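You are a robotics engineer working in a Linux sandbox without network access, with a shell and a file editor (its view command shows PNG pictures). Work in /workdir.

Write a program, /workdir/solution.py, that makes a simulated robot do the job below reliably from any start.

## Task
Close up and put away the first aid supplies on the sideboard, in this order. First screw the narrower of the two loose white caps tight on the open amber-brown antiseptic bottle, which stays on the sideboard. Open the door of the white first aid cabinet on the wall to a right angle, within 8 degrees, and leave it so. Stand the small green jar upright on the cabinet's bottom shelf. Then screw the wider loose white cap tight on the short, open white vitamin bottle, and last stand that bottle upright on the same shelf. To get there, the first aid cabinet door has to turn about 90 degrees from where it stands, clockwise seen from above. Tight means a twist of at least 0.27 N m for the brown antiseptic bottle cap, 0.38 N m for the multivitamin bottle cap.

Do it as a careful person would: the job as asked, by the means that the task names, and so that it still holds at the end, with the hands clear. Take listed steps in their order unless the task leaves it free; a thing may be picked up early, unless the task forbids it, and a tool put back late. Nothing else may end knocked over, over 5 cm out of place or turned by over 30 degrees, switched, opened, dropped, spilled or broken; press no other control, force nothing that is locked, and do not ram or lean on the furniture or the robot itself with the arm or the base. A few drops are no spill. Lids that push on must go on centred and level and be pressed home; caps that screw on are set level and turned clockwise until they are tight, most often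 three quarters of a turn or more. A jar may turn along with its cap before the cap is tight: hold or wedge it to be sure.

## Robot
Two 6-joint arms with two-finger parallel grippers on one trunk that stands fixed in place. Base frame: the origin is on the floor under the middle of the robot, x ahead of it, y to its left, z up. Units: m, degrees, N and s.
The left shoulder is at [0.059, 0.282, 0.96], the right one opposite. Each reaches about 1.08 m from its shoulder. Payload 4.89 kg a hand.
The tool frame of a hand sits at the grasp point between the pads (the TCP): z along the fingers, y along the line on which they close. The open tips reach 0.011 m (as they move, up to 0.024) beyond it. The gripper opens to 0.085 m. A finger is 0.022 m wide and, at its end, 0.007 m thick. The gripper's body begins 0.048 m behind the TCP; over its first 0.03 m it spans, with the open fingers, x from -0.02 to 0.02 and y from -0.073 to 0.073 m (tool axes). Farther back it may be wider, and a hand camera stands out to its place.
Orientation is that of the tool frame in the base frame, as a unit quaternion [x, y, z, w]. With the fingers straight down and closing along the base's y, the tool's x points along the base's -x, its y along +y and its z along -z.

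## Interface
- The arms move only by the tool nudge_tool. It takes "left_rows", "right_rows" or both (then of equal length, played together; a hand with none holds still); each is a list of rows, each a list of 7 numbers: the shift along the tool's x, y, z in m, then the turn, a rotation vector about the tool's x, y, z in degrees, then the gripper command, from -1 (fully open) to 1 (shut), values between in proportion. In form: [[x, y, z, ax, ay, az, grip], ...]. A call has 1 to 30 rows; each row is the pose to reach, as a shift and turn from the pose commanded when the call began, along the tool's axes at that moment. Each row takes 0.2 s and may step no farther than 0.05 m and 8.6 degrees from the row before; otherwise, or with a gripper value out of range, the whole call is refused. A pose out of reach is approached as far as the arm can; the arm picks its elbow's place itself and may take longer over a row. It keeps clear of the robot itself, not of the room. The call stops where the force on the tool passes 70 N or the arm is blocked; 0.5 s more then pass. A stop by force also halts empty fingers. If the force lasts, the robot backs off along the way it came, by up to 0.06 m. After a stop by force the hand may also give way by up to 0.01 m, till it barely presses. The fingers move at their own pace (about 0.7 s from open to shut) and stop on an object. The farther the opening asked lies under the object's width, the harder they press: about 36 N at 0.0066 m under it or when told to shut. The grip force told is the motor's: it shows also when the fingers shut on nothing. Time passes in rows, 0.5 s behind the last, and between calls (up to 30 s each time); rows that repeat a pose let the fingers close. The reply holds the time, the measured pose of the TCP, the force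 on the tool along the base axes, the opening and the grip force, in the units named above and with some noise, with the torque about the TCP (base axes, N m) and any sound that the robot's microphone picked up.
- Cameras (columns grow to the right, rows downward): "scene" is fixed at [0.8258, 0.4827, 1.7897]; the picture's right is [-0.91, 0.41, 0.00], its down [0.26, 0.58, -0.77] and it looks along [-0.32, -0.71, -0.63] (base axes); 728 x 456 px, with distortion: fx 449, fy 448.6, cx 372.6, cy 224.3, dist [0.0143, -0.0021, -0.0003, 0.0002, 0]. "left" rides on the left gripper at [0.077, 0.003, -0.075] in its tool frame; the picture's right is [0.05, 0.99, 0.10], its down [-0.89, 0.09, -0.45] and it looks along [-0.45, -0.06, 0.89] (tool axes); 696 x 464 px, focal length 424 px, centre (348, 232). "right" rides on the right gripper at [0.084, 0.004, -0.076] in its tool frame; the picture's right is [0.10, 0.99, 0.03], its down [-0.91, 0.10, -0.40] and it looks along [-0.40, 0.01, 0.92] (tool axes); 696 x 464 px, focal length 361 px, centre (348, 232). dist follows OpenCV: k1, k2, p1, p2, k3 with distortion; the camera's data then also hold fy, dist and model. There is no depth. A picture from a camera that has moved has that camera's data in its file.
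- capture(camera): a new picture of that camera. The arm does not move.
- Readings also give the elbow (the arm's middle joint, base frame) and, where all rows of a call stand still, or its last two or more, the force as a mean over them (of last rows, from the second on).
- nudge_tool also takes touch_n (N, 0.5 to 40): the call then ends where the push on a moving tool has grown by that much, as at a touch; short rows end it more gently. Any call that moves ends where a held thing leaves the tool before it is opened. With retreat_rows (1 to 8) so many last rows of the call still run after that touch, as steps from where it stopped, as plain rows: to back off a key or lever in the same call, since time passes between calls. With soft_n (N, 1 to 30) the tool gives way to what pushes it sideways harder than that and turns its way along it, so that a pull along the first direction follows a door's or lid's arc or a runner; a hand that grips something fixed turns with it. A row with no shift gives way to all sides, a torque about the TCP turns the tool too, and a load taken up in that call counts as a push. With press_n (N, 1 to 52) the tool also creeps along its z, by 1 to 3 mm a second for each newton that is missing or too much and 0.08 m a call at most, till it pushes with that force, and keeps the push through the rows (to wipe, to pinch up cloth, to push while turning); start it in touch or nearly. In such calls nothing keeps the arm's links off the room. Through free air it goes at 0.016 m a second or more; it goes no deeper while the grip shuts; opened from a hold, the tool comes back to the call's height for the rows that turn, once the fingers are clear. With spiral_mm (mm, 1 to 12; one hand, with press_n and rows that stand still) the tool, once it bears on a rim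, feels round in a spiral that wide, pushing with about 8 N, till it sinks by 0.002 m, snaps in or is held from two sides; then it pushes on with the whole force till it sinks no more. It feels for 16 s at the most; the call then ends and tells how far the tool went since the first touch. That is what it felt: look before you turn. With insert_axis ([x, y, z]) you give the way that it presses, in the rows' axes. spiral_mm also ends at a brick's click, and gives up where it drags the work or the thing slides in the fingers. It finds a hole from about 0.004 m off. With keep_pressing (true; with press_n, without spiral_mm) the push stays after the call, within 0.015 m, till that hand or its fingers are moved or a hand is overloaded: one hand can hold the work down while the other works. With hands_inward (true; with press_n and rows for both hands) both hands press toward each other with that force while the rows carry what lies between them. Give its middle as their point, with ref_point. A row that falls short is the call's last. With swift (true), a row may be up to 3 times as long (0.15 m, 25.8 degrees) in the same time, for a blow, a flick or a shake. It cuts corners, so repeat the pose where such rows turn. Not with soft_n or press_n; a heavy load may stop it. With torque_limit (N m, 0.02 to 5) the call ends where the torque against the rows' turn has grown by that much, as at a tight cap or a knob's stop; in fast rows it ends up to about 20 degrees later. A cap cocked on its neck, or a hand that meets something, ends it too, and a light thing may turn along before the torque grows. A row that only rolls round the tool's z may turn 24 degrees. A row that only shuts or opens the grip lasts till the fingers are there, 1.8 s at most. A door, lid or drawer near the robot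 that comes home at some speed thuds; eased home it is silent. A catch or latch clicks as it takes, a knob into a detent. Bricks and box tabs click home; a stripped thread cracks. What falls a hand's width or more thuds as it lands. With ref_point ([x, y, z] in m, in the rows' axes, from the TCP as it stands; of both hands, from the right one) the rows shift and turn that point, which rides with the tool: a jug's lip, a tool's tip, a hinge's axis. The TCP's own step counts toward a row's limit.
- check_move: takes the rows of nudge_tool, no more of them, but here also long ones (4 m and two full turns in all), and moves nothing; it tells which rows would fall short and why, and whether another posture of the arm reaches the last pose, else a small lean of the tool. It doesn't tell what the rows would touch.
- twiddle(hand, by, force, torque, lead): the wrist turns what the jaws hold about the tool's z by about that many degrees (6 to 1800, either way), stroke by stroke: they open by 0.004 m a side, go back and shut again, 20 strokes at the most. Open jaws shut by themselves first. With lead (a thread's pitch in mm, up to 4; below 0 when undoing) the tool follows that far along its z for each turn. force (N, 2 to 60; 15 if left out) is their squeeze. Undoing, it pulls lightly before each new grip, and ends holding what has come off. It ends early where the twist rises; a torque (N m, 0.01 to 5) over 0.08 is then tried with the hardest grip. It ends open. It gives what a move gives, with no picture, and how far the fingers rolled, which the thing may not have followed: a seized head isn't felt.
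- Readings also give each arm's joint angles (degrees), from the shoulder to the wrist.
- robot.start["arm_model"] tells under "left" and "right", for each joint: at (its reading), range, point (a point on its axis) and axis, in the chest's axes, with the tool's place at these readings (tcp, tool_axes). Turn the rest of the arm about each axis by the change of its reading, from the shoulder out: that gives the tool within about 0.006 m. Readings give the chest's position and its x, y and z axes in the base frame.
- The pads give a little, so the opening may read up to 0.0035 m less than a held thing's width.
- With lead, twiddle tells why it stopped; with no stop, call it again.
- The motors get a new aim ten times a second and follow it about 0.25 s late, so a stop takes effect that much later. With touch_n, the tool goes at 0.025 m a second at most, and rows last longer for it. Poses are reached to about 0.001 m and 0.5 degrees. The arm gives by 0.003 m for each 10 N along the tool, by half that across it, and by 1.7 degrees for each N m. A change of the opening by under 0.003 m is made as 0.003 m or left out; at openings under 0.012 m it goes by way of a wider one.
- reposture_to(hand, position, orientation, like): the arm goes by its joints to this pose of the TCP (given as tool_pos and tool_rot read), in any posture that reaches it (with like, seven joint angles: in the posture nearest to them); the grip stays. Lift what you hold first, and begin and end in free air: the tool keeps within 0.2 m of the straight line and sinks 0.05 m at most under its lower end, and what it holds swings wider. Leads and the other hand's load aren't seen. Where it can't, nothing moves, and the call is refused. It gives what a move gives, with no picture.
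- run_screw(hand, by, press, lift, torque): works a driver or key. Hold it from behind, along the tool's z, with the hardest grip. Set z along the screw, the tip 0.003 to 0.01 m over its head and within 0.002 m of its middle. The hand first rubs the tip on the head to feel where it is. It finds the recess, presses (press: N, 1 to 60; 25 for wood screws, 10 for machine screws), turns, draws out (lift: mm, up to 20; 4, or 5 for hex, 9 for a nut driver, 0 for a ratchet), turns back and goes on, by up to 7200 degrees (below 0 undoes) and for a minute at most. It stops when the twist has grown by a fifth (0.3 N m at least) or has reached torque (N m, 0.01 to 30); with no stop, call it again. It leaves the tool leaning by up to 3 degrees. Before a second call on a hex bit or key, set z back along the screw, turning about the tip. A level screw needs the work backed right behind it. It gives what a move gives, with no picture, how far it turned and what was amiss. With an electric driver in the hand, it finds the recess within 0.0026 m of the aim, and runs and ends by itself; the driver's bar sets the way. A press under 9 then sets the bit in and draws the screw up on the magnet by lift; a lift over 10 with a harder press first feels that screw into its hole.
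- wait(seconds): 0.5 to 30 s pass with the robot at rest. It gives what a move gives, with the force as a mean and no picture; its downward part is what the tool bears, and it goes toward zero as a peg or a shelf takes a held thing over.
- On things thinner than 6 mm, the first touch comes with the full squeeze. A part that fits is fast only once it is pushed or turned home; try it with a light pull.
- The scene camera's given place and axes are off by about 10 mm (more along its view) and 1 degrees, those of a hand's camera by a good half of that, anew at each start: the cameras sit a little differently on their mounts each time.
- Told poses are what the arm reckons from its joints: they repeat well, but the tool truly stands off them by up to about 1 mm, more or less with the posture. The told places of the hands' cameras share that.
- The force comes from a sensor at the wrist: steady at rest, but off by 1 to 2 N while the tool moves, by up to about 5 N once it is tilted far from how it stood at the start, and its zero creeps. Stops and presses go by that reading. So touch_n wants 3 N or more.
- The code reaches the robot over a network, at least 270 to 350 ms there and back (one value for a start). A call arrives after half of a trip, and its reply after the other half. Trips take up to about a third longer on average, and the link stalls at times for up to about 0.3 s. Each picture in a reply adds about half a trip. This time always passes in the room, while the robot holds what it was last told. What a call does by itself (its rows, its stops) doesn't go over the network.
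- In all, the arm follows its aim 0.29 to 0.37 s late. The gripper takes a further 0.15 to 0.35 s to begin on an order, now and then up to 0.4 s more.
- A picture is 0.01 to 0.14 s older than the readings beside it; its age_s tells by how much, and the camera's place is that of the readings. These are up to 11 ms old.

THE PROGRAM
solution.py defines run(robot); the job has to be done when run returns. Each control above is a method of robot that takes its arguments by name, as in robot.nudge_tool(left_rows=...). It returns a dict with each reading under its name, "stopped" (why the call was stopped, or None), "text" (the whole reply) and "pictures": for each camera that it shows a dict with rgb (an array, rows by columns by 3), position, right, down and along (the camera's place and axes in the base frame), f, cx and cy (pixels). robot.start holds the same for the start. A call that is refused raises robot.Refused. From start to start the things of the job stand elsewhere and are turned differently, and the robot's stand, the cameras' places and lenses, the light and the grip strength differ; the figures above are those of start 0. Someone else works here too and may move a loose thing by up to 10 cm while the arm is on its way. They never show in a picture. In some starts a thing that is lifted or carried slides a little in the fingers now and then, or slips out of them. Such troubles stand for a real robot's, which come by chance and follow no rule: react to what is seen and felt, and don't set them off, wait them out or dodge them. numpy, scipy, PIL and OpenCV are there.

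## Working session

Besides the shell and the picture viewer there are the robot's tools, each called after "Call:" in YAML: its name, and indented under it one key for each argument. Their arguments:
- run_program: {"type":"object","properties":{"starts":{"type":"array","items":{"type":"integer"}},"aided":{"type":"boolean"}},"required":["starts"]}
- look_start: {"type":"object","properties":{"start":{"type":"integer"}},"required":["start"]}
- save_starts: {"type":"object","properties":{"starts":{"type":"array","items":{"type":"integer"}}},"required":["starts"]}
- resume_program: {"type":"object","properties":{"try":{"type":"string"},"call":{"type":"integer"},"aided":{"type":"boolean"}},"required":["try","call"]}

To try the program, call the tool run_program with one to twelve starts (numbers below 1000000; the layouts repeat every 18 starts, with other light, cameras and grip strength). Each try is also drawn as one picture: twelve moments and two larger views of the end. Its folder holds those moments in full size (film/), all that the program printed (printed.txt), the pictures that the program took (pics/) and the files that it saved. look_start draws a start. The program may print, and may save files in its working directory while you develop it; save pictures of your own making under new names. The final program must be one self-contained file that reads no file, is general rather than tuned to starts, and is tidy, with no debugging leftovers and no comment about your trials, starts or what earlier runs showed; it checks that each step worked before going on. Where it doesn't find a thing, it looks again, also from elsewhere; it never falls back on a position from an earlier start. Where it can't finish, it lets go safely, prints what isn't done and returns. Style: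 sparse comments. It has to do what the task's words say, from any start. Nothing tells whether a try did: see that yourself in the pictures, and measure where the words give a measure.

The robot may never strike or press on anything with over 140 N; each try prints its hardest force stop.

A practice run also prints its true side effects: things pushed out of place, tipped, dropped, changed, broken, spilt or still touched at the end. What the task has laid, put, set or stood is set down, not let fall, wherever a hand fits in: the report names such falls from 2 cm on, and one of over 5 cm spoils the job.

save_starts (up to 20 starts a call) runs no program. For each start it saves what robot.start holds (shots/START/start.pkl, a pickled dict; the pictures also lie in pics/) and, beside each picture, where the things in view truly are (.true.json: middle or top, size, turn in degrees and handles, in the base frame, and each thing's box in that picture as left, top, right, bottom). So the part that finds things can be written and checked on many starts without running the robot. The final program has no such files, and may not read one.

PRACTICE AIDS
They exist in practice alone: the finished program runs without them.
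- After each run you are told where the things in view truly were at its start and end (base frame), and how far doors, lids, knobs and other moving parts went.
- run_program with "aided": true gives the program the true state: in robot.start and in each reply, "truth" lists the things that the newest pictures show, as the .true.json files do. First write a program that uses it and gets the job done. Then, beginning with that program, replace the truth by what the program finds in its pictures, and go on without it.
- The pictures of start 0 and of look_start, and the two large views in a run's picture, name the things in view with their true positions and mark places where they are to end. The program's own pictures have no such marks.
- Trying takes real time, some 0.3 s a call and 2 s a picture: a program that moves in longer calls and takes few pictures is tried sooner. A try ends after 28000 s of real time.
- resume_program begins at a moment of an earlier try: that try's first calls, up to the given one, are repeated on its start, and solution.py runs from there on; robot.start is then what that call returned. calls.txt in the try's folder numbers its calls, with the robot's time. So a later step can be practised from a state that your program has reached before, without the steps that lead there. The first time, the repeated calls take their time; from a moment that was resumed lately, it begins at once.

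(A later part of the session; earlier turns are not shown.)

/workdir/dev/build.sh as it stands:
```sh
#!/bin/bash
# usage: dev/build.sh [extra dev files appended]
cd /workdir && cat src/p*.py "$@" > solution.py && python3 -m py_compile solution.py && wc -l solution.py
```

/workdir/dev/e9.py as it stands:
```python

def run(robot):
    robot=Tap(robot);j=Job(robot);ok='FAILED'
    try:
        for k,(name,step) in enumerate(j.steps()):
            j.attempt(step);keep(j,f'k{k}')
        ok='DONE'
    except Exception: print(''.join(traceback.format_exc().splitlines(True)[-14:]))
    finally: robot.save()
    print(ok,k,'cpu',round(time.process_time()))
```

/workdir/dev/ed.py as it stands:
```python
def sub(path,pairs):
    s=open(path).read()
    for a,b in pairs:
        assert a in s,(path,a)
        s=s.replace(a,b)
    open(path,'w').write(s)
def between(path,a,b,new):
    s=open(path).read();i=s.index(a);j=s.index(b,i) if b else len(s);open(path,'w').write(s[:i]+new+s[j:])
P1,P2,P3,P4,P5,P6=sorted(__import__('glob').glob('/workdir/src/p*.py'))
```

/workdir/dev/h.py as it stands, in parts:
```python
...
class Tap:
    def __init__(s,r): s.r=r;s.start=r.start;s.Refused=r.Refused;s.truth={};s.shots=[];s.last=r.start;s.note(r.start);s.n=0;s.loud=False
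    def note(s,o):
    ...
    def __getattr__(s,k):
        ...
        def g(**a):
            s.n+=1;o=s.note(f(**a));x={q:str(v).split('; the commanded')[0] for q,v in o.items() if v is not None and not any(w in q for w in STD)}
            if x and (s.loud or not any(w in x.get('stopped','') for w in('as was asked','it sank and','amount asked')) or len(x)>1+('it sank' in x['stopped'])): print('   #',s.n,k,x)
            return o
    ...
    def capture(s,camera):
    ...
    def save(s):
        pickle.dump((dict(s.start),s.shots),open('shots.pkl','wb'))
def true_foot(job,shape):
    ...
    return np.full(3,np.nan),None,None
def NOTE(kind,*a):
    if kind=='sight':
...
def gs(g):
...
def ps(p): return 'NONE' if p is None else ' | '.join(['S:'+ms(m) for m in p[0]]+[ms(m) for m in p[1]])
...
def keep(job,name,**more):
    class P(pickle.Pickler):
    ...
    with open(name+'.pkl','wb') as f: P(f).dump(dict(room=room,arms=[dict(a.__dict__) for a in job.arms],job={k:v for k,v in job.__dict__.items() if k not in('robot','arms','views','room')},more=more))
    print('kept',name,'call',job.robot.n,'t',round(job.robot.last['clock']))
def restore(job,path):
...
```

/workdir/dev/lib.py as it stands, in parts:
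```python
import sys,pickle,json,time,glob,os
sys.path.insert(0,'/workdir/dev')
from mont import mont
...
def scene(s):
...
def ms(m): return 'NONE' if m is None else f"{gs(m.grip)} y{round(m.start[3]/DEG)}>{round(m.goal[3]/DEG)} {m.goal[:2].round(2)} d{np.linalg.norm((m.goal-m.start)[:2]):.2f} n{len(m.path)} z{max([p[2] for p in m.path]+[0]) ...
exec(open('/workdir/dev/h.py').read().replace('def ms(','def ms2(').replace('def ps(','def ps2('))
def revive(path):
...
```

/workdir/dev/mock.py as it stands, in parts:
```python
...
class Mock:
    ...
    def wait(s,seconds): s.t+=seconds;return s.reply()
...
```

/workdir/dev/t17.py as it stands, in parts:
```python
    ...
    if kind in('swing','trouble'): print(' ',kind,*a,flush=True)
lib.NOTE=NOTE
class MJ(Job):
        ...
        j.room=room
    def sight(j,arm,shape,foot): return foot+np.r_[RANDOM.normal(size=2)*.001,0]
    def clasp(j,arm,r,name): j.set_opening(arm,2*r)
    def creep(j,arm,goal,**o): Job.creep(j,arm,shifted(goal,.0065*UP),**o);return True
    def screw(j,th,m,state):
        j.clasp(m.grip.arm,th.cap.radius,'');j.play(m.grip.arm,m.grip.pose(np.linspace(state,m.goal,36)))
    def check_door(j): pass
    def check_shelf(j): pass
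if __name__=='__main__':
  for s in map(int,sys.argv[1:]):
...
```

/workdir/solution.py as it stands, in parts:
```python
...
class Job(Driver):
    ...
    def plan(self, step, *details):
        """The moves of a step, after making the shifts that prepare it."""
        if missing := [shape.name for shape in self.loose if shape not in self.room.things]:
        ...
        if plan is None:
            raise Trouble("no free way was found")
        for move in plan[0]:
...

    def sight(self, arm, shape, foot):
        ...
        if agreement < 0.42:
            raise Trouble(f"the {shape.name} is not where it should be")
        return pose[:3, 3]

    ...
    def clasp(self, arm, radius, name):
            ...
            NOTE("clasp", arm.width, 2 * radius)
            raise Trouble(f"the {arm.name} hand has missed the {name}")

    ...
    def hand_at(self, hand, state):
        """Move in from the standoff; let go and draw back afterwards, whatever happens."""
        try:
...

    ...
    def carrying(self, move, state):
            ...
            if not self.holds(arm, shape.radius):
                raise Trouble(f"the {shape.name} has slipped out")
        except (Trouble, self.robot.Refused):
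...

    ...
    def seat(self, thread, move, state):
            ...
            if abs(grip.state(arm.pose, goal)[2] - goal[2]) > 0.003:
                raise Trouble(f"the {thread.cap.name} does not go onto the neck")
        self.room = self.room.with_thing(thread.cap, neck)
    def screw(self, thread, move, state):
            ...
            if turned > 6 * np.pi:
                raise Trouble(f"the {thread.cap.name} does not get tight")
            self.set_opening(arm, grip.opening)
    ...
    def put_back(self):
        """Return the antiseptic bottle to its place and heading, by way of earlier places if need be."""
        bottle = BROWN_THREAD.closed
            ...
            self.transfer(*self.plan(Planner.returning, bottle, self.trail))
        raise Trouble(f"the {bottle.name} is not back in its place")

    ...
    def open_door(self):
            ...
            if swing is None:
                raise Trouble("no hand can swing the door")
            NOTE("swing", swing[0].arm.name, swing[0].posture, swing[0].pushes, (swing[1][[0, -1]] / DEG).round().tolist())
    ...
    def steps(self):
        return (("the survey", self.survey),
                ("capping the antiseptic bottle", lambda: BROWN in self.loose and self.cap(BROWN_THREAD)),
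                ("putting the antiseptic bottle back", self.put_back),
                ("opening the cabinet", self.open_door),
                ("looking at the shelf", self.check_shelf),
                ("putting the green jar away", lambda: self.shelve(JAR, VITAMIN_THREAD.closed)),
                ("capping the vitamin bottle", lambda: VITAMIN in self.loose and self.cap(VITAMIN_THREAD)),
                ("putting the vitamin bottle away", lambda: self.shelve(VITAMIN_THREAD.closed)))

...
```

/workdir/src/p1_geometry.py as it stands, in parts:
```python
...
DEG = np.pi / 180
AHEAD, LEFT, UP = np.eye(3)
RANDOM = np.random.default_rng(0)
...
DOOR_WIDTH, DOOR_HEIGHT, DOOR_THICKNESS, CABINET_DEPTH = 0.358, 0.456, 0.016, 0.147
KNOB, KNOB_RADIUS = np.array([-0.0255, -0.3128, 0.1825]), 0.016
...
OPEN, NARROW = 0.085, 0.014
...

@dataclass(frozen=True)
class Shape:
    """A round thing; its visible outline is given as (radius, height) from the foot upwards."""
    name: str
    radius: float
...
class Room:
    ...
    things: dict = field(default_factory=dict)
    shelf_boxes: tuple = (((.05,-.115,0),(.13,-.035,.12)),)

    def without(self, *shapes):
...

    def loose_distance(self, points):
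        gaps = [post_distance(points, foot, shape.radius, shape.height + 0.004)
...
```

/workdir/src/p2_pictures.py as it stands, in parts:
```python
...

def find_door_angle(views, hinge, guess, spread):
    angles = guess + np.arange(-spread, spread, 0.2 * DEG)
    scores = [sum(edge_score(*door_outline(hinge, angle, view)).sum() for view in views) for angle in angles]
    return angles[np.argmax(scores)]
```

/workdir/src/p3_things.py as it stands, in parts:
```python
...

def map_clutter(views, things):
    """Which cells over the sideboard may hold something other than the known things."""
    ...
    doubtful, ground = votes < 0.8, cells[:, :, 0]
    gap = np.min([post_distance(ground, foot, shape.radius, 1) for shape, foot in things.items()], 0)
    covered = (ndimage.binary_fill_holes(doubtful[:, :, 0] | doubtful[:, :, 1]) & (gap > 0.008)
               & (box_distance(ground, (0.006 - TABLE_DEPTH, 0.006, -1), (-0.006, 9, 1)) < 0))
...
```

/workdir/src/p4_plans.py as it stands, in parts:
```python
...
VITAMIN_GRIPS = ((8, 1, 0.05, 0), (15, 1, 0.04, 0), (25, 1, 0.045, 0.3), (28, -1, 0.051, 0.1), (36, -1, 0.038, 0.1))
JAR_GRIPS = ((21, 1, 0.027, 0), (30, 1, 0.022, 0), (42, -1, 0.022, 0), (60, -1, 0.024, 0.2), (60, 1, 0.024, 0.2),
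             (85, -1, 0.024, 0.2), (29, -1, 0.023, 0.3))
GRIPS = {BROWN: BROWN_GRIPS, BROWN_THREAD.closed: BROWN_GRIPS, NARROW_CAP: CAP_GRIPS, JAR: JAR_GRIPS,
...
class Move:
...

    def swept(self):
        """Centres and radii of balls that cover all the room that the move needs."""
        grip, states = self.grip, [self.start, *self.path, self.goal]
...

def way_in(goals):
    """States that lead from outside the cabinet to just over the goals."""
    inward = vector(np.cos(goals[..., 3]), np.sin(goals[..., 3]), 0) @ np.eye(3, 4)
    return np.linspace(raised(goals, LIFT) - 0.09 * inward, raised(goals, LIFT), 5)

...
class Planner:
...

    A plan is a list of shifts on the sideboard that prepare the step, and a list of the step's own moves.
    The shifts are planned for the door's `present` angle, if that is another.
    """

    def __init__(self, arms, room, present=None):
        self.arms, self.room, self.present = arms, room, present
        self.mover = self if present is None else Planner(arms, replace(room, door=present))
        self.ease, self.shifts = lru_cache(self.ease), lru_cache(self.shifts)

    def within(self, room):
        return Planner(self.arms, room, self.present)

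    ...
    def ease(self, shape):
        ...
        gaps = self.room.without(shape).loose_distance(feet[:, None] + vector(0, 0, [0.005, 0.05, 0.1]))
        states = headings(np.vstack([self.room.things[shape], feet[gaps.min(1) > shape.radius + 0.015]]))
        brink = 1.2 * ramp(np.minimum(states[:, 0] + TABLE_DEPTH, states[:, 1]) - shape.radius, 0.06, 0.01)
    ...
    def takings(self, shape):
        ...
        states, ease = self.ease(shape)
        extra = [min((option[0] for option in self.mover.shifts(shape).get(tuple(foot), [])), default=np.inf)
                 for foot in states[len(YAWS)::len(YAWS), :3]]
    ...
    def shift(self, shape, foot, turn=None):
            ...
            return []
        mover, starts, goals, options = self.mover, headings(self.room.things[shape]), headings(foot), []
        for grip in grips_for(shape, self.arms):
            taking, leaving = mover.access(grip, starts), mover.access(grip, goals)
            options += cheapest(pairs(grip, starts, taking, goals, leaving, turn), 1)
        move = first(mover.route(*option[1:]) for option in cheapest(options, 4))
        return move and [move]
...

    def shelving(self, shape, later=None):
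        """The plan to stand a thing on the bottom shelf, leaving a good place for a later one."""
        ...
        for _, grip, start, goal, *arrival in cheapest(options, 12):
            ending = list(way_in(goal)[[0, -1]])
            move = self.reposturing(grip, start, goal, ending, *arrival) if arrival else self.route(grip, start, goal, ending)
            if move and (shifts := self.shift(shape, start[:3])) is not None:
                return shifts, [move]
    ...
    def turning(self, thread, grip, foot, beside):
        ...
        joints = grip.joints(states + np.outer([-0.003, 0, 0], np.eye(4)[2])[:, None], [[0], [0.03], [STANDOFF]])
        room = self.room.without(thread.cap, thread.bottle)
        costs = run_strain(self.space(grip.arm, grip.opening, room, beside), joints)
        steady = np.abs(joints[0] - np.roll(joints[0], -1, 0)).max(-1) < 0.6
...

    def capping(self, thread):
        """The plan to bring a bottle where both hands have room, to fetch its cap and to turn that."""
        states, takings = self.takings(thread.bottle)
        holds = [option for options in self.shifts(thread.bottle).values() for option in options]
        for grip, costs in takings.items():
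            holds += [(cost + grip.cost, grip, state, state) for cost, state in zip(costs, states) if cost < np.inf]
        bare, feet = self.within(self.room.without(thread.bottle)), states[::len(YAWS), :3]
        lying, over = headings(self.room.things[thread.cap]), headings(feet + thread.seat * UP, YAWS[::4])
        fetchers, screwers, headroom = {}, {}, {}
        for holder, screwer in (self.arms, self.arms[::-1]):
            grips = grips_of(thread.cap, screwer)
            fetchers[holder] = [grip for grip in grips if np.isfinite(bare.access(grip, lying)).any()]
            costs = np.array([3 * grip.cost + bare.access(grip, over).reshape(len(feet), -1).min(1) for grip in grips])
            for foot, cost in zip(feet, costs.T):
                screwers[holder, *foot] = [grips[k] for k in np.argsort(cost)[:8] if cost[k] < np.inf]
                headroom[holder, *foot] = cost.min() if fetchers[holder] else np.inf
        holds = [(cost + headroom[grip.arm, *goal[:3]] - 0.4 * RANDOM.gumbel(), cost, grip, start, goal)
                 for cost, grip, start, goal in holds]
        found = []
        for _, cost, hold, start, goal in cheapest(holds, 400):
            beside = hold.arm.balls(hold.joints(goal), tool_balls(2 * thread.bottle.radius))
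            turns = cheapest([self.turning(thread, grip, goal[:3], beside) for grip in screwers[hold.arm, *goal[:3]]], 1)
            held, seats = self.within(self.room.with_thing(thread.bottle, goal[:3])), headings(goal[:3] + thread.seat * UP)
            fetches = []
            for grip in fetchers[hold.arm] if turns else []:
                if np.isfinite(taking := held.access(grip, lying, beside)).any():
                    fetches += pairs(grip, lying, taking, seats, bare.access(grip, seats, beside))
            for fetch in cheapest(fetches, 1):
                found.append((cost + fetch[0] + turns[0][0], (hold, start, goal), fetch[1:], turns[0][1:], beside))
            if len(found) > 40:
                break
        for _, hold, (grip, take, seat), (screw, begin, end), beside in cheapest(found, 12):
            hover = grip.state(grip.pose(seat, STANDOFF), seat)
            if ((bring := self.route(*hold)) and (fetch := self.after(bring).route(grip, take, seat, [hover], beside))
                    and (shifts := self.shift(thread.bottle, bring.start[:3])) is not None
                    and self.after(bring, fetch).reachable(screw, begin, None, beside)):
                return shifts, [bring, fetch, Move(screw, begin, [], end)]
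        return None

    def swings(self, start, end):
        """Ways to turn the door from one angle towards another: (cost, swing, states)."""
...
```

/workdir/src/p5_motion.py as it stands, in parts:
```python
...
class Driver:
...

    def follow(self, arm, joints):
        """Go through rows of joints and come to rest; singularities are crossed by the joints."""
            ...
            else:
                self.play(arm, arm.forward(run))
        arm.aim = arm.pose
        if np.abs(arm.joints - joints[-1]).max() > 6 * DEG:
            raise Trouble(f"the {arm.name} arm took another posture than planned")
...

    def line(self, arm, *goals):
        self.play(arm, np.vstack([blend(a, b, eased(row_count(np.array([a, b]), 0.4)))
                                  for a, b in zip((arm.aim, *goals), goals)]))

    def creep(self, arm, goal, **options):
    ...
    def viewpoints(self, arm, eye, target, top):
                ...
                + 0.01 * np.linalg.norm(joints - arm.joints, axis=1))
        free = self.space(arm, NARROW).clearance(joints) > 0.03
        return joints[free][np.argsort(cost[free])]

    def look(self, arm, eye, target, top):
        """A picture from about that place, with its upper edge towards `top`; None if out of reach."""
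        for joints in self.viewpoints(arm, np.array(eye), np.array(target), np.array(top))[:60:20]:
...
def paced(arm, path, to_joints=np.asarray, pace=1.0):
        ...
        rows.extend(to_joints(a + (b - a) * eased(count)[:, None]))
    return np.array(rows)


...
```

View /workdir/view/a.png

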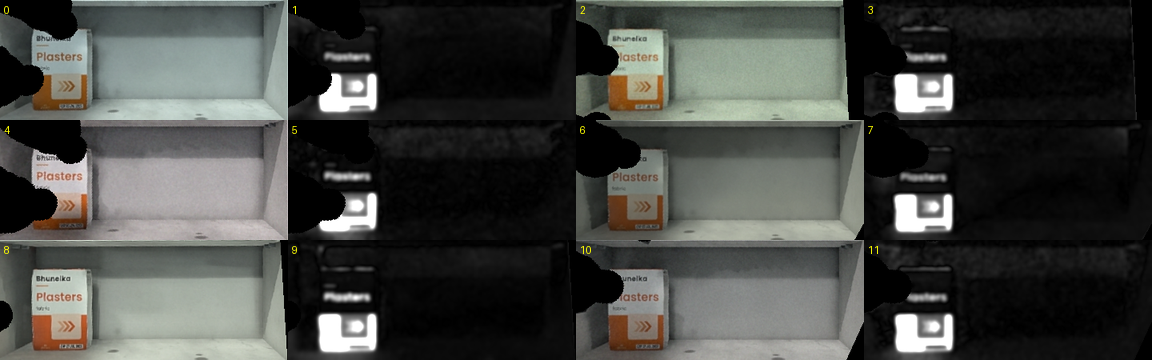

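```bash
cd /workdir && cp -r src dev/src_019 && python3 - <<'E'
import sys;sys.path.insert(0,'dev')
from ed import *
sub(P1,[("shelf_boxes: tuple = (((.05,-.115,0),(.13,-.035,.12)),)\n",'''shelf_boxes: tuple = ()

    def where(self, shape):
        if shape not in self.things:
            raise Trouble(f"the {shape.name} is not to be seen")
        return self.things[shape]
'''),
('''    def loose_distance(self, points):''','''    def door_balls(self):
        centres = grid([DOOR_THICKNESS / 2], np.linspace(0.01 - DOOR_WIDTH, 0, 16), np.linspace(0.01, 0.25, 11))
        return apply(yaw_pose(-self.door, self.hinge), centres), np.full(len(centres), 0.018)

    def loose_distance(self, points):''')])
open(P2,'a').write('''

def shelf_contents(view, hinge):
    """Boxes round the stretches of the bottom shelf that show coloured things or are not in view."""
    across = np.arange(2 * PANEL - DOOR_WIDTH, 0, 0.002)
    pixels = view.project(hinge + vector(0.06, across[:, None], np.arange(0.025, 0.09, 0.002)))
    seen, tint = view.sees(pixels), sample(cv2.blur(view.tones, (3, 3)), pixels)[..., 1:]
    if seen.mean() < 0.5:
        raise Trouble("the bottom shelf is not in view")
    coloured = seen & (np.linalg.norm(tint - np.median(tint[seen], 0), axis=-1) > 0.2)
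    taken = ndimage.binary_dilation((coloured.mean(1) > 0.1) | (seen.mean(1) < 0.3), iterations=2)
    return tuple(((0.05, across[part.start], 0), (1, across[part.stop - 1], 0.125))
                 for part, in ndimage.find_objects(ndimage.label(taken)[0]))
''')
sub(P3,[('''def map_clutter(views, things):''','''def find_bottle(views, thread, tight):
    """Feet of a bottle and its cap, or of the two as one where the cap sits on the neck."""
    bottle = find_thing(views, thread.bottle)
    cap = None if tight else find_thing(views, thread.cap)
    if cap is None and bottle is not None:
        if tight or find_thing(views, thread.cap, bottle + thread.seat * UP, 0.004) is not None:
            return {thread.closed: bottle}
    return {thread.bottle: bottle, thread.cap: cap}


def is_gone(view, shape, foot):
    """Whether bare wood shows where a thing ought to stand."""
    return colour_score([view], replace(shape, colour="wood", coloured_from=0), foot[None])[0][0] > 0.68


def map_clutter(views, things):'''),
("    gap = np.min([post_distance(ground, foot, shape.radius, 1) for shape, foot in things.items()], 0)\n",
 "    gap = np.minimum.reduce([post_distance(ground, foot, shape.radius, 1) for shape, foot in things.items()], initial=1)\n")])
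sub(P4,[("(42, -1, 0.022, 0), (60, -1, 0.024, 0.2), (60, 1, 0.024, 0.2),\n             (85, -1, 0.024, 0.2), (29, -1, 0.023, 0.3))",
         "(37, -1, 0.025, 0.1), (48, -1, 0.022, 0), (60, 1, 0.024, 0.2),\n             (80, -1, 0.024, 0.2), (29, -1, 0.023, 0.3))"),
('''def way_in(goals):''','''def way_in(goals, lift=LIFT):'''),
("np.linspace(raised(goals, LIFT) - 0.09 * inward, raised(goals, LIFT), 5)","np.linspace(raised(goals, lift) - 0.09 * inward, raised(goals, lift), 5)"),
('''            ending = list(way_in(goal)[[0, -1]])
            move = self.reposturing(grip, start, goal, ending, *arrival) if arrival else self.route(grip, start, goal, ending)
''','''            ending = self.entry(*arrival or [grip], goal)
            move = self.reposturing(grip, start, goal, ending, *arrival) if arrival else self.route(grip, start, goal, ending)
'''),
('''    def shelving(self''','''    def entry(self, grip, goal):
        """The way into the cabinet, as high as there is room, in case the thing hangs low in the fingers."""
        lifts = np.linspace(LIFT, 0.024, 5)
        ways = np.stack([way_in(goal, lift) for lift in lifts], 1)
        return list(ways[[0, -1], np.argmin(run_strain(self.carrying(grip), grip.joints(ways)) - 150 * lifts)])

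    def shelving(self'''),
("np.vstack([self.room.things[shape], feet","np.vstack([self.room.where(shape), feet"),
])
between(P4,"    def capping(self, thread):","    def swings(self",'''    def capping(self, thread):
        """The plan to bring a bottle where both hands have room, to fetch its cap if loose, and to turn it."""
        capped = thread.closed in self.room.things
        bottle = thread.closed if capped else thread.bottle
        states, takings = self.takings(bottle)
        holds = [option for options in self.shifts(bottle).values() for option in options]
        for grip, costs in takings.items():
            holds += [(cost + grip.cost, grip, state, state) for cost, state in zip(costs, states) if cost < np.inf]
        bare, feet = self.within(self.room.without(bottle)), states[::len(YAWS), :3]
        lying = None if capped else headings(self.room.where(thread.cap))
        over, fetchers, screwers, headroom = headings(feet + thread.seat * UP, YAWS[::4]), {}, {}, {}
        for holder, screwer in (self.arms, self.arms[::-1]):
            grips = grips_of(thread.cap, screwer)
            fetchers[holder] = [grip for grip in grips if not capped and np.isfinite(bare.access(grip, lying)).any()]
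            costs = np.array([3 * grip.cost + bare.access(grip, over).reshape(len(feet), -1).min(1) for grip in grips])
            for foot, cost in zip(feet, costs.T):
                screwers[holder, *foot] = [grips[k] for k in np.argsort(cost)[:8] if cost[k] < np.inf]
                headroom[holder, *foot] = cost.min() if capped or fetchers[holder] else np.inf
        holds = [(cost + headroom[grip.arm, *goal[:3]] - 0.4 * RANDOM.gumbel(), cost, grip, start, goal)
                 for cost, grip, start, goal in holds]
        found = []
        for _, cost, hold, start, goal in cheapest(holds, 400):
            beside = hold.arm.balls(hold.joints(goal), tool_balls(2 * bottle.radius))
            turns = cheapest([bare.turning(thread, grip, goal[:3], beside) for grip in screwers[hold.arm, *goal[:3]]], 1)
            held, seats = self.within(self.room.with_thing(bottle, goal[:3])), headings(goal[:3] + thread.seat * UP)
            fetches = [(0,)] if capped and turns else []
            for grip in fetchers[hold.arm] if turns else []:
                if np.isfinite(taking := held.access(grip, lying, beside)).any():
                    fetches += pairs(grip, lying, taking, seats, bare.access(grip, seats, beside))
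            for fetch in cheapest(fetches, 1):
                found.append((cost + fetch[0] + turns[0][0], (hold, start, goal), fetch[1:], turns[0][1:], beside))
            if len(found) > 40:
                break
        return first(self.capping_moves(*option[1:]) for option in cheapest(found, 12))

    def capping_moves(self, hold, fetch, turn, beside):
        moves, (screw, begin, end) = [self.route(*hold)], turn
        if fetch and all(moves):
            grip, take, seat = fetch
            hover = grip.state(grip.pose(seat, STANDOFF), seat)
            moves.append(self.after(*moves).route(grip, take, seat, [hover], beside))
        if not all(moves) or not self.after(*moves).reachable(screw, begin, None, beside):
            return None
        shifts = self.shift(moves[0].grip.shape, moves[0].start[:3])
        return None if shifts is None else (shifts, moves + [Move(screw, begin, [], end)])

''')
sub(P4,[("self.room.without(thread.cap, thread.bottle)\n        costs","self.room.without(thread.cap)\n        costs")])
between(P4,"\n    def swept(self):","\n\n@dataclass(frozen=True)\nclass Swing","")
sub(P4,[('''    A plan is a list of shifts on the sideboard that prepare the step, and a list of the step's own moves.
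    The shifts are planned for the door's `present` angle, if that is another.
''','''    A plan is a list of shifts on the sideboard that prepare the step, and a list of the step's own moves.
'''),
('''    def __init__(self, arms, room, present=None):
        self.arms, self.room, self.present = arms, room, present
        self.mover = self if present is None else Planner(arms, replace(room, door=present))
''','''    def __init__(self, arms, room):
        self.arms, self.room = arms, room
'''),("Planner(self.arms, room, self.present)","Planner(self.arms, room)"),("self.mover.shifts","self.shifts"),
("mover, starts, goals, options = self.mover, headings","starts, goals, options = headings"),("mover.access(grip, starts), mover.access","self.access(grip, starts), self.access"),("mover.route","self.route")])
sub(P5,[('''        free = self.space(arm, NARROW).clearance(joints) > 0.03
''','''        free = self.space(arm, NARROW).clearance(joints) > 0.03
        if self.room.door:
            sight_lines = np.linspace(eyes, 0.2 * eyes + 0.8 * target, 20)
            free &= self.room.door_distance(sight_lines, self.room.door).min(0) > 0.02
'''),
('''    def line(self, arm, *goals):
        self.play(arm, np.vstack([blend(a, b, eased(row_count(np.array([a, b]), 0.4)))
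                                  for a, b in zip((arm.aim, *goals), goals)]))
''','''    def line(self, arm, *goals, **options):
        return self.play(arm, np.vstack([blend(a, b, eased(row_count(np.array([a, b]), 0.4)))
                                         for a, b in zip((arm.aim, *goals), goals)]), **options)

    def back_off(self, arm, poses):
        """Go along a straight run of poses as far as the way is free."""
        gaps = self.space(arm, arm.opening).clearance(arm.inverse(poses, posture_of(arm.joints)))
        free = np.logical_and.accumulate(gaps[1:] > max(min(gaps[0], 0.008) - 0.004, -0.03))
        if free.any():
            self.line(arm, poses[free.sum()])
'''),
('''    def follow(self, arm, joints):''','''    def follow(self, arm, joints, **options):'''),
('''            else:
                self.play(arm, arm.forward(run))
''','''            elif self.play(arm, arm.forward(run), **options):
                raise Trouble(f"the {arm.name} hand has met something on its way")
''')])
E
cat > src/p6_job.py <<'E'


# ---------------------------------------------------------------- the job

# Where each camera looks from, at what, and where the top of its picture points.
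TABLE_LOOKS = {"left": (((-0.45, 0.75, 0.45), (-0.25, 0.65, 0), (-1, 0, 0)),
                        ((-0.36, 0.55, 0.42), (-0.2, 0.35, 0), (-0.5, 1, 0)),
                        ((-0.55, 0.35, 0.45), (-0.22, 0.33, 0), (-1, 0, 0)),
                        ((-0.38, 0.3, 0.42), (-0.12, 0.33, 0), (-1, -0.5, 0))),
               "right": (((-0.33, -0.1, 0.4), (-0.2, 0.15, 0), (-0.4, -1, 0)),
                         ((-0.38, 0.15, 0.45), (-0.26, 0.16, 0), (-1, 0, 0)),
                         ((-0.4, 0.45, 0.45), (-0.26, 0.48, 0), (-1, 0.5, 0)),
                         ((-0.6, 0.15, 0.38), (-0.2, 0.25, 0), (-1, 0, 0)))}
DOOR_LOOKS = {"left": ((-0.72, 0.45, 0.5), (-0.15, 0.2, 0.53), -LEFT),
              "right": ((-0.72, 0.0, 0.5), (-0.15, 0.2, 0.53), -LEFT)}
OPEN_DOOR_LOOK = ((-0.75, -0.05, 0.5), (-0.25, 0.33, 0.5), -LEFT)
SHELF_LOOK = ((-0.5, 0.2, 0.44), (-0.08, 0.25, 0.37), -LEFT)

DOOR_TARGET, SQUEEZE, ATTEMPTS = 91 * DEG, 0.013, 5


class Job(Driver):
    def __init__(self, robot):
        super().__init__(robot)
        self.turned, self.tight, self.shelved = {BROWN_THREAD: 0, VITAMIN_THREAD: 0}, set(), {}
        self.trail = []  # earlier places of the antiseptic bottle, each with the turn that restores it

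    def steps(self):
        return [("finding the supplies", self.survey),
                ("capping the antiseptic bottle", lambda: self.cap(BROWN_THREAD)),
                ("leaving the antiseptic bottle in its place", self.put_back),
                ("opening the cabinet", self.open_door),
                ("finding room on the shelf", self.check_shelf),
                ("putting the green jar away", lambda: self.shelve(JAR, VITAMIN_THREAD.closed)),
                ("capping the vitamin bottle", lambda: self.cap(VITAMIN_THREAD)),
                ("putting the vitamin bottle away", lambda: self.shelve(VITAMIN_THREAD.closed)),
                ("checking that the door still stands open", self.open_door)]

    def attempt(self, step):
        for count in range(ATTEMPTS):
            try:
                if count and self.room.hinge is not None:
                    self.look_again()
                return step()
            except (Trouble, self.robot.Refused) as trouble:
                NOTE("trouble", self, trouble)
                if count == ATTEMPTS - 1:
                    raise

    # Looking

    def tour(self, with_door=False):
        """Pictures of the sideboard and the door; later tours take them from other places."""
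        table, door, stray = [], [], 0.04 * (len(self.views) > 2)
        for arm in self.arms:
            self.park(self.other(arm))
            table += [self.look(arm, eye + RANDOM.normal(size=3) * (stray, stray, 0), *aim)
                      for eye, *aim in TABLE_LOOKS[arm.name]]
            door += [self.look(arm, *DOOR_LOOKS[arm.name])] if with_door else []
        return list(filter(None, table)), list(filter(None, door))

    def survey(self):
        if self.arms[0].rest is None:
            self.move_frame(find_sideboard(self.views))
        for arm in self.arms:
            arm.rest = resting_joints(arm, self.other(arm), self.room)
        table, door = self.tour(with_door=True)
        self.views = table + door
        corrections, points = calibrate(self.views)
        self.mounts = {name: mount @ corrections[name] for name, mount in self.mounts.items()}
        self.move_frame(refine_sideboard([self.place(view) for view in self.views], points))
        self.woods = wood_tones(table)
        self.room = replace(self.room, hinge=find_cabinet(door))
        self.find_things(table)

    def find_things(self, views):
        views = [self.place(view).mask(*self.room.door_balls()) for view in views]
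        things = {JAR: find_thing(views, JAR)}
        for thread in self.turned:
            things |= find_bottle(views, thread, thread in self.tight)
        things = {shape: foot for shape, foot in things.items() if foot is not None and shape not in self.shelved}
        self.room = replace(self.room, things=things | self.shelved, clutter=distance_field(map_clutter(views, things)))
        NOTE("things", self)

    def look_again(self):
        for arm in sorted(self.arms, key=lambda arm: -arm.pose[2, 3]):
            if arm.pose[2, 3] < 0.18:
                self.back_off(arm, shifted(arm.aim, vector(0, 0, np.linspace(0, 0.2 - arm.pose[2, 3], 12))))
        for arm in self.arms * 2:
            with suppress(Trouble):
                self.park(arm)
        self.find_things(self.tour()[0])

    def look_with_either(self, look, name):
        for arm in self.arms[::-1]:
            self.park(self.other(arm))
            if view := self.look(arm, *look):
                return view
        raise Trouble(f"the {name} cannot be seen")

    def sight(self, view, shape, foot):
        """Where a picture shows a thing that ought to stand at this place."""
        pose, agreement = fit_thing([view], shape, make_pose(place=foot), (0.008, 0.008, 0))
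        NOTE("sight", self, view, shape, pose, agreement, foot)
        if agreement < 0.42 or is_gone(view, shape, pose[:3, 3]):
            raise Trouble(f"the {shape.name} is not where it should be")
        # A level view tells distance poorly, so small shifts along it are not believed.
        ray = unit(foot + shape.height / 2 * UP - view.eye)
        along, doubt = unit(ray * (1, 1, 0)), 0.004 * ramp(abs(ray[2]), 0.6, 0.2)
        return pose[:3, 3] - along * np.clip((pose[:3, 3] - foot) @ along, -doubt, doubt)

    # Handling

    def holds(self, arm, radius):
        return 1.62 * radius < arm.width < 2 * radius + 0.004

    def clasp(self, arm, radius, name):
        self.set_opening(arm, 2 * radius - SQUEEZE)
        if not self.holds(arm, radius):
            NOTE("clasp", arm.width, 2 * radius)
            raise Trouble(f"the {arm.name} hand has missed the {name}")

    @contextmanager
    def hand_at(self, hand, state):
        """Move in from the standoff; let go and draw back afterwards, whatever happens."""
        arm = hand.arm
        try:
            self.line(arm, hand.pose(state, STANDOFF - 0.02), hand.pose(state))
            yield state
        finally:
            self.set_opening(arm, hand.opening)
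            away = np.linalg.inv(hand.pose(state)) @ hand.pose(state, np.linspace(0, STANDOFF, 8))
            self.back_off(arm, arm.aim @ away)

    def reach(self, move, foot=None):
        arm, shape = move.grip.arm, move.grip.shape
        self.travel(arm, move.grip.joints(move.start, STANDOFF), move.grip.opening)
        view = self.capture(arm, close_up=True)
        foot = self.sight(view, shape, self.room.where(shape) if foot is None else foot)
        for other, place in self.room.things.items():
            if other is not shape and is_gone(view, other, place):
                raise Trouble(f"the {other.name} has been moved")
        return self.hand_at(move.grip, np.append(foot, move.start[3]))

    @contextmanager
    def carrying(self, grip, legs):
        """Grip a thing and carry it, checking the grip as it rises. After trouble it is brought back."""
        arm, shape = grip.arm, grip.shape
        rows = np.vstack([paced(arm, *leg, pace=0.6) for leg in legs])
        levels = (arm.forward(rows)[:, 2, 3] - arm.pose[2, 3] + 0.002) // 0.08
        self.clasp(arm, shape.radius, shape.name)
        width = arm.width
        try:
            NOTE("held", self, grip)
            for part in np.split(rows, np.flatnonzero(np.diff(levels) > 0) + 1):
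                self.follow(arm, part)
                if abs(arm.width - width) > 0.003:
                    raise Trouble(f"the {shape.name} has slipped")
            NOTE("held", self, grip)
            yield
            if not self.holds(arm, shape.radius):
                raise Trouble(f"the {shape.name} has slipped out")
        except (Trouble, self.robot.Refused):
            NOTE("held", self, grip)
            self.read(self.robot.wait(seconds=0.5))
            if self.holds(arm, shape.radius):
                self.bring_back(arm, rows, 0.04 if abs(arm.width - width) > 0.003 else 0.02)
            raise

    def bring_back(self, arm, rows, lift):
        """Retrace a carry, keeping that far over its start, and lower the thing till it stands."""
        start = arm.forward(rows[0])
        rows = rows[np.linalg.norm(rows - arm.joints, axis=1).argmin()::-1]
        poses = arm.forward(rows)
        lacking = start[2, 3] + lift - poses[:, 2, 3]
        higher = arm.inverse(shifted(poses, vector(0, 0, lacking)), posture_of(rows[-1]))
        rows = np.where((lacking[:, None] > 0) & np.isfinite(higher[lacking > 0]).all(), higher, rows)
        with suppress(Trouble, self.robot.Refused):
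            if self.line(arm, arm.forward(rows[0]), touch_n=10):
                return
            self.follow(arm, rows)
        if arm.width > arm.opening + 0.002:
            self.creep(arm, shifted(arm.aim, (start[2, 3] - 0.007 - arm.aim[2, 3]) * UP), touch_n=4)

    def set_down(self, move, state):
        grip, arm, shape, legs = move.grip, move.grip.arm, move.grip.shape, move.legs(state)
        into_cabinet, tracked = move.goal[2] > 0, shape.name == BROWN.name
        if into_cabinet:
            legs[-1][0].pop()
        try:
            with self.carrying(grip, legs):
                if into_cabinet and self.creep(arm, grip.pose(move.path[-1]), touch_n=5):
                    raise Trouble(f"the {shape.name} has met the cabinet")
                if not self.creep(arm, grip.pose(raised(move.goal, -0.009)), touch_n=4):
                    raise Trouble(f"the {shape.name} finds no footing")
        finally:
            now = grip.state(arm.pose, move.goal)
            if tracked:
                self.trail = [earlier + (0, 0, 0, state[3] - now[3]) for earlier in self.trail + [state * (1, 1, 0, 0)]]
        NOTE("lower", ((now - move.goal) * 1000)[:3].round(1))
        self.room = self.room.with_thing(shape, (*now[:2], move.goal[2]))
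        if into_cabinet:
            self.shelved[shape] = self.room.where(shape)
        return now

    def transfer(self, move):
        arm, shape = move.grip.arm, move.grip.shape
        self.park(self.other(arm))
        with self.reach(move) as state:
            self.set_down(move, state)
        foot = self.sight(self.capture(arm, close_up=True), shape, self.room.where(shape))
        self.room = self.room.with_thing(shape, foot)

    def plan(self, step, *details):
        """The moves of a step, after making the shifts that prepare it."""
        plan = step(Planner(self.arms, self.room), *details)
        NOTE("plan", plan)
        if plan is None:
            raise Trouble("no free way was found")
        for move in plan[0]:
            self.transfer(move)
        return plan[1]

    # Capping

    def cap(self, thread):
        if thread in self.tight:
            return
        bring, *fetches, turn = self.plan(Planner.capping, thread)
        holder, bottle = bring.grip.arm, bring.grip.shape
        self.park(self.other(holder))
        with self.reach(bring) as state:
            if bring.path:
                state = self.set_down(bring, state)
                self.set_opening(holder, bring.grip.opening)
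            self.clasp(holder, bottle.radius, bottle.name)
            self.room = self.room.with_thing(bottle, bring.grip.state(holder.pose, state)[:3] * (1, 1, 0))
            for fetch in fetches:
                with self.reach(fetch) as lying:
                    self.seat(thread, fetch, lying)
            with self.reach(turn, self.room.where(thread.closed) + thread.seat * UP) as seated:
                self.screw(thread, turn, seated)
            self.tight.add(thread)
            if thread is BROWN_THREAD and bring.path:
                self.park(self.other(holder))
                self.set_down(bring.undone(thread.closed), state)

    def seat(self, thread, move, state):
        """Carry a cap over its bottle, see how both stand, and feel it down onto the neck."""
        grip, arm = move.grip, move.grip.arm
        with self.carrying(grip, move.legs(state)):
            view = self.capture(arm, close_up=True)
            foot = self.room.where(thread.bottle)
            bottle, agreement = fit_thing([view], thread.bottle, make_pose(place=foot), (0.008, 0.008, 0))
            NOTE("sight", self, view, thread.bottle, bottle, agreement, foot)
            foot = bottle[:3, 3] if agreement > 0.42 else foot
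            held = arm.pose @ np.linalg.inv(grip.local)
            cap, agreement = fit_thing([view], thread.cap, held, (0.008, 0.001, 0.006))
            NOTE("sight", self, view, thread.cap, cap, agreement, held[:3, 3])
            if agreement < 0.35:
                raise Trouble(f"the {thread.cap.name} sits askew in the fingers")
            goal = np.append(foot + thread.seat * UP + held[:3, 3] - cap[:3, 3], move.goal[3])

            def height():
                return grip.state(arm.pose, goal)[2] - goal[2]

            self.line(arm, grip.pose(raised(goal, thread.bottle.height - thread.seat + 0.008)))
            touched = self.creep(arm, grip.pose(raised(goal, -0.008)), touch_n=4)
            NOTE("touch", ((grip.state(arm.pose, goal) - goal) * 1000)[:3].round(1))
            if height() > 0.001:
                self.play(arm, [arm.aim] * 3, press_n=8, spiral_mm=7, insert_axis=(-arm.aim[2, :3]).tolist())
                NOTE("spiral", ((grip.state(arm.pose, goal) - goal) * 1000)[:3].round(1))
            if height() > 0.004 or not touched:
                raise Trouble(f"the {thread.cap.name} does not go onto the neck")
        self.room = self.room.without(thread.bottle, thread.cap).with_thing(thread.closed, foot)
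        self.turned[thread] = 0

    def screw(self, thread, move, state):
        """Turn a cap stroke by stroke till it is tight. One that binds early is backed off first."""
        grip, arm = move.grip, move.grip.arm
        helix, sweep = np.array([0, 0, -PITCH / (2 * np.pi), -1]), move.start[3] - move.goal[3]
        for _ in range(int(8 * np.pi / sweep)):
            start = raised(state, helix[2] * min(self.turned[thread], 3 * np.pi))
            stroke = start + np.outer(np.arange(0, sweep + DEG, 5 * DEG), helix)
            self.regrip(grip, stroke, 0)
            idle = arm.torque[2]
            binds = self.play(arm, grip.pose(stroke[1:]), torque_limit=0.2) or arm.torque[2] - idle > 0.2
            now = grip.state(arm.pose, stroke.mean(0))
            self.turned[thread] += start[3] - now[3]
            if binds and self.turned[thread] < 120 * DEG:
                NOTE("cocked", round(self.turned[thread] / DEG), (arm.torque[2] - idle).round(2))
                self.follow(arm, paced(arm, [now, start], grip.joints))
                self.regrip(grip, stroke, -1)
                self.play(arm, grip.pose(stroke[::-1]), torque_limit=1)
                self.turned[thread] = 0
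            elif binds and self.tighten(arm, now[:3], idle + 2 * thread.twist):
                NOTE("tight", round(self.turned[thread] / DEG), now[2].round(4), (arm.torque[2] - idle).round(2))
                return
        raise Trouble(f"the {thread.cap.name} does not get tight")

    def regrip(self, grip, stroke, end):
        self.set_opening(grip.arm, grip.opening)
        self.follow(grip.arm, paced(grip.arm, [grip.state(grip.arm.pose, stroke.mean(0)), stroke[end]], grip.joints))
        self.clasp(grip.arm, grip.shape.radius, grip.shape.name)

    def tighten(self, arm, centre, torque):
        for _ in range(10):
            if arm.torque[2] <= torque:
                self.play(arm, [yaw_pose(-2 * DEG, centre) @ shifted(arm.aim, -centre)])
        return arm.torque[2] > torque

    def put_back(self):
        """Return the antiseptic bottle to its place and heading, by way of earlier places if need be."""
        bottle = BROWN_THREAD.closed
        for _ in range(3):
            if not self.trail or (np.linalg.norm(self.room.where(bottle) - self.trail[0][:3]) < 0.03
                                  and abs(wrapped(self.trail[0][3])) < 15 * DEG):
                return
            self.transfer(*self.plan(Planner.returning, bottle, self.trail))
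        raise Trouble(f"the {bottle.name} is not back in its place")

    # The cabinet

    def open_door(self):
        for _ in range(5):
            if self.room.door:
                view = self.look_with_either(OPEN_DOOR_LOOK, "door")
                self.room = replace(self.room, door=find_door_angle([view], self.room.hinge))
                NOTE("angle", (self.room.door / DEG).round(1), view.eye.round(2))
            if abs(self.room.door - DOOR_TARGET) < 4 * DEG:
                return
            swing = Planner(self.arms, self.room).opening(DOOR_TARGET)
            if swing is None:
                raise Trouble("no hand can swing the door")
            NOTE("swing", swing[0].arm.name, swing[0].posture, swing[0].pushes, (swing[1][[0, -1]] / DEG).round().tolist())
            self.swing_door(*swing)
        raise Trouble("the door does not stay at a right angle")

    def swing_door(self, swing, states):
        arm, shares = swing.arm, eased(3 * len(states) + 4) * (len(states) - 1)
        rows = np.column_stack([np.interp(shares, range(len(states)), column) for column in states.T])
        poses = swing.pose(rows)
        self.park(self.other(arm))
        self.travel(arm, swing.joints(states[0], STANDOFF), swing.opening)
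        with self.hand_at(swing, states[0]):
            if not swing.pushes:
                self.clasp(arm, KNOB_RADIUS, "knob")
            try:
                self.play(arm, poses)
            finally:
                reached = np.linalg.norm(poses[:, :3, 3] - arm.pose[:3, 3], axis=1).argmin()
                self.room = replace(self.room, door=rows[reached, 0])

    def check_shelf(self):
        view = self.look_with_either(SHELF_LOOK, "shelf")
        self.room = replace(self.room, shelf_boxes=shelf_contents(view, self.room.hinge))
        NOTE("shelf", view.eye.round(2), [(round(low[1], 3), round(top[1], 3)) for low, top in self.room.shelf_boxes])

    def shelve(self, shape, later=None):
        if shape in self.shelved:
            view = self.look_with_either(SHELF_LOOK, "shelf")
            self.shelved[shape] = self.sight(view, shape, self.shelved.pop(shape))
        else:
            self.transfer(*self.plan(Planner.shelving, shape, later))


def run(robot):
    job = Job(robot)
    steps = job.steps()
    try:
        while steps:
            job.attempt(steps[0][1])
            steps.pop(0)
        print("Both bottles are capped, the cabinet stands open and the supplies are on its bottom shelf.")
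    except (Trouble, robot.Refused) as trouble:
        print(f"Stopped: {trouble}. Not done: {', '.join(name for name, _ in steps)}.")
E
python3 - <<'E'
import sys;sys.path.insert(0,'/workdir/dev')
from ed import *
sub(P2,[('''def find_door_angle(views, hinge, guess, spread):
    angles = guess + np.arange(-spread, spread, 0.2 * DEG)
''','''def find_door_angle(views, hinge):
    angles = np.arange(0, 106, 0.2) * DEG
''')])
sub(P5,[('''    def follow(self, arm, joints, **options):''','''    def follow(self, arm, joints):'''),
('''            elif self.play(arm, arm.forward(run), **options):
                raise Trouble(f"the {arm.name} hand has met something on its way")
''','''            else:
                self.play(arm, arm.forward(run))
'''),("    return np.array(rows)\n","    return np.reshape(rows, (-1, 6))\n")])
between('/workdir/dev/h.py',"def NOTE(","def gs(",'''LOG=[]
def say(*a,loud=False):
    t=' '.join(' '.join(str(x).split()) for x in a);LOG.append(t)
    if loud: print(t[:160])
def NOTE(kind,*a):
    if kind=='sight':
        job,view,shape,pose,agr,foot=a;tf,tilt,_=true_foot(job,shape);job.robot.shots[-1].update(shape=shape.name,foot=foot,closed=shape.height)
        wood=max(colour_score([view],replace(s,colour='wood',coloured_from=0),f[None])[0][0] for s,f in job.room.things.items())
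        say(f'sight #{job.robot.n} {shape.name} agr {agr:.2f} wood {wood:.2f} off',((pose[:3,3]-foot)*1e3).round(1),'err',((pose[:3,3]-tf)*1e3).round(1),tilt)
    elif kind=='trouble': say('TROUBLE #',a[0].robot.n,str(a[1])[:200],loud=True);keep(a[0],f't{a[0].robot.n}')
    elif kind=='things': say('things',[(s.name[:4],(f*1e3).round().astype(int).tolist(),np.linalg.norm((f-true_foot(a[0],s)[0])*1e3).round(1)) for s,f in a[0].room.things.items()])
    elif kind=='held':
        job,g=a
        if not job.robot.truth: return say('held #',job.robot.n,g.arm.width)
        job.capture(g.arm);job.robot.shots[-1].update(held=g.shape.name,closed=g.shape.height,local=g.local);tf,tilt,_=true_foot(job,g.shape)
        say('held #',job.robot.n,(apply(g.local@np.linalg.inv(g.arm.pose),tf)*1e3).round(1),tilt,g.arm.width)
    elif kind=='plan': say('plan',ps(a[0]))
    else: say(kind,*a)
''')
sub('/workdir/dev/h.py',[("print('   #',s.n,k,x)","say('#',s.n,k,x,loud=True)"),("    print('kept'","    say('kept'"),
("s.n+=1;o=s.note(f(**a));x=","s.n+=1;o=s.note(f(**a));s.calls[s.n]=(k,a,{q:v for q,v in o.items() if q not in('pictures','text','truth')});x="),("s.loud=False","s.loud=False;s.calls={}"),
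("pickle.dump((dict(s.start),s.shots),open('shots.pkl','wb'))","pickle.dump((dict(s.start),s.shots),open('shots.pkl','wb'));pickle.dump(s.calls,open('rec.pkl','wb'));open('log.txt','w').write('\\n'.join(LOG)+'\\n')")])
sub('/workdir/dev/e9.py',[("except Exception: print(''.join(traceback.format_exc().splitlines(True)[-14:]))","except Exception: LOG.append(traceback.format_exc());print(''.join(traceback.format_exc().splitlines(True)[-1:]))")])
sub('/workdir/dev/t17.py',[("def sight(j,arm,shape,foot)","def sight(j,view,shape,foot)"),
("    def check_door(j): pass\n","""    def look_with_either(j,look,name):
        v=Job.look_with_either(j,look,name);lib.find_door_angle=lambda *a:j.room.door;print('  look',name,v.eye.round(2));return v
"""),("    def check_shelf(j): pass\n","    def check_shelf(j): j.look_with_either(SHELF_LOOK,'shelf')\n"),
("def creep(j,arm,goal,**o): Job.creep(j,arm,shifted(goal,.0065*UP),**o);return True","def creep(j,arm,goal,**o): Job.creep(j,arm,shifted(goal,.0085*UP*(o['touch_n']==4)),**o);return o['touch_n']==4"),
("lib.NOTE=NOTE","lib.NOTE=NOTE;lib.is_gone=lambda *a:False;lib.fit_thing=lambda v,s,p,sp:(p,1)")])
E
dev/build.sh dev/h.py dev/e9.py; cd dev; (timeout 500 python3 t17.py 6 > /tmp/o6 2>&1 & timeout 500 python3 t17.py 10 > /tmp/o10 2>&1; wait); cat /tmp/o6 /tmp/o10 | cut -c1-260
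```

```text
2001 solution.py
== 6
 plan S:l(1, 1) p35- y-30>-40 [-0.31  0.07] d0.23 n8 z0.01 | r(1, 1) p12+ y50>50 [-0.31  0.07] d0.00 n0 z0.00 | l(1, 1) p80- y10>-10 [-0.31  0.07] d0.16 n3 z0.19 | l(1, 1) p90- y110>-20 [-0.31  0.07] d0.00 n0 z0.00
 plan l(-1, 1) p28- y-10>0 [-0.11  0.19] d0.23 n4 z0.01
  swing left (1, 1) False [[0.0, 0.0], [57.0, 42.0]]
  look door [-0.75 -0.05  0.5 ]
  swing right (1, 1) True [[57.0, -56.0], [91.0, -35.0]]
  look door [-0.75 -0.05  0.5 ]
  look shelf [-0.5   0.2   0.44]
 plan S:r(1, 1) p37- y10>20 [-0.21  0.13] d0.24 n6 z0.11 | l(1, 1) p37- y80>6 [-0.09  0.16] d0.12 n3 z0.36
 plan l(-1, 1) p8+ y-10>-40 [-0.38  0.04] d0.17 n2 z0.01 | r(1, 1) p70+ y70>80 [-0.38  0.04] d0.13 n3 z0.15 | r(1, 1) p90- y20>-100 [-0.38  0.04] d0.00 n0 z0.00
 plan l(1, 1) p28- y-40>6 [-0.09  0.25] d0.36 n3 z0.36
  look door [-0.75 -0.05  0.5 ]
6 cpu 85 sim 604 171
== 10
 plan S:l(1, 1) p28- y0>-20 [-0.28  0.1 ] d0.25 n4 z0.04 | r(-1, 1) p12+ y20>20 [-0.28  0.1 ] d0.00 n0 z0.00 | l(1, 1) p80- y0>-20 [-0.28  0.1 ] d0.12 n4 z0.19 | l(1, 1) p90- y80>-50 [-0.28  0.1 ] d0.00 n0 z0.00
 plan l(1, 1) p28- y-20>0 [-0.15  0.32] d0.25 n6 z0.08
  swing left (1, 1) False [[0.0, 0.0], [57.0, 42.0]]
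  look door [-0.75 -0.05  0.5 ]
  swing right (1, 1) True [[57.0, -56.0], [91.0, -35.0]]
  look door [-0.75 -0.05  0.5 ]
  look shelf [-0.5   0.2   0.44]
 plan NONE
  File "/workdir/dev/t17.py", line 25, in <module>
    for name,step in j.steps(): step()
                                ~~~~^^
  File "/workdir/src/p6_job.py", line 34, in <lambda>
    ("putting the green jar away", lambda: self.shelve(JAR, VITAMIN_THREAD.closed)),
                                           ~~~~~~~~~~~^^^^^^^^^^^^^^^^^^^^^^^^^^^^
  File "/workdir/src/p6_job.py", line 364, in shelve
    self.transfer(*self.plan(Planner.shelving, shape, later))
                   ~~~~~~~~~^^^^^^^^^^^^^^^^^^^^^^^^^^^^^^^^
  File "/workdir/src/p6_job.py", line 219, in plan
    raise Trouble("no free way was found")
lib.Trouble: no free way was found

10 cpu 71 sim 245 67
```

```bash
cd /workdir && cat > dev/t19.py <<'E'
from lib import *
import lib
for s in map(int,sys.argv[1:]):
    A,room=scene(s);room=room.with_thing(BROWN_THREAD.closed,room.things[BROWN]).without(BROWN,NARROW_CAP);P=Planner(A,replace(room,door=91*DEG));print('==',s)
    for name in('route','reposturing','shift'):
        def wrap(f,name=name):
            def g(self,*a):
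                t=time.time();r=f(self,*a)
                print(name,gs(a[0]) if name!='shift' else '',a[1].round(2),a[2].round(2) if name!='shift' else '',r is not None,round(time.time()-t),flush=True);return r
            return g
        setattr(Planner,name,wrap(getattr(Planner,name)))
    st,tk=P.takings(JAR)
    for g,c in tk.items():
        if np.isfinite(c).any() and g.arm is A[0] and gs(g)[-4:] in('p37-','p29-'): print(gs(g),np.isfinite(c).sum(),c.min().round(1),st[c.argmin()].round(2))
    print(P.shelving(JAR,VITAMIN_THREAD.closed) is not None)
E
python3 dev/t19.py 10
```

```text
== 10
l(1, 1) p37- 455 3.8 [-0.33  0.1   0.    1.05]
l(1, 1) p29- 172 3.8 [-0.33  0.1   0.    1.22]
l(-1, 1) p37- 221 3.4 [-0.31  0.49  0.   -0.7 ]
l(-1, 1) p29- 33 4.2 [-0.33  0.1   0.   -0.17]
reposturing l(-1, 1) p37- [-0.31  0.49  0.   -0.7 ] [-0.09  0.15  0.33  0.  ] False 8
reposturing l(1, 1) p37- [-0.33  0.1   0.    1.05] [-0.09  0.15  0.33  0.  ] True 2
route l(1, 1) p60+ [-0.31  0.4   0.   -1.75] [-0.33  0.1   0.   -4.19] False 2
route l(1, 1) p48- [-0.31  0.4   0.   -1.22] [-0.33  0.1   0.   -0.35] False 2
shift  [-0.33  0.1   0.  ]  False 4
reposturing l(1, 1) p29- [-0.33  0.1   0.    1.22] [-0.09  0.16  0.33  0.1 ] False 3
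reposturing l(-1, 1) p29- [-0.33  0.1   0.   -0.17] [-0.09  0.16  0.33  0.1 ] True 3
route l(1, 1) p60+ [-0.31  0.4   0.   -1.75] [-0.33  0.1   0.   -4.19] False 2
route l(1, 1) p48- [-0.31  0.4   0.   -1.22] [-0.33  0.1   0.   -0.35] False 2
shift  [-0.33  0.1   0.  ]  False 4
False
```

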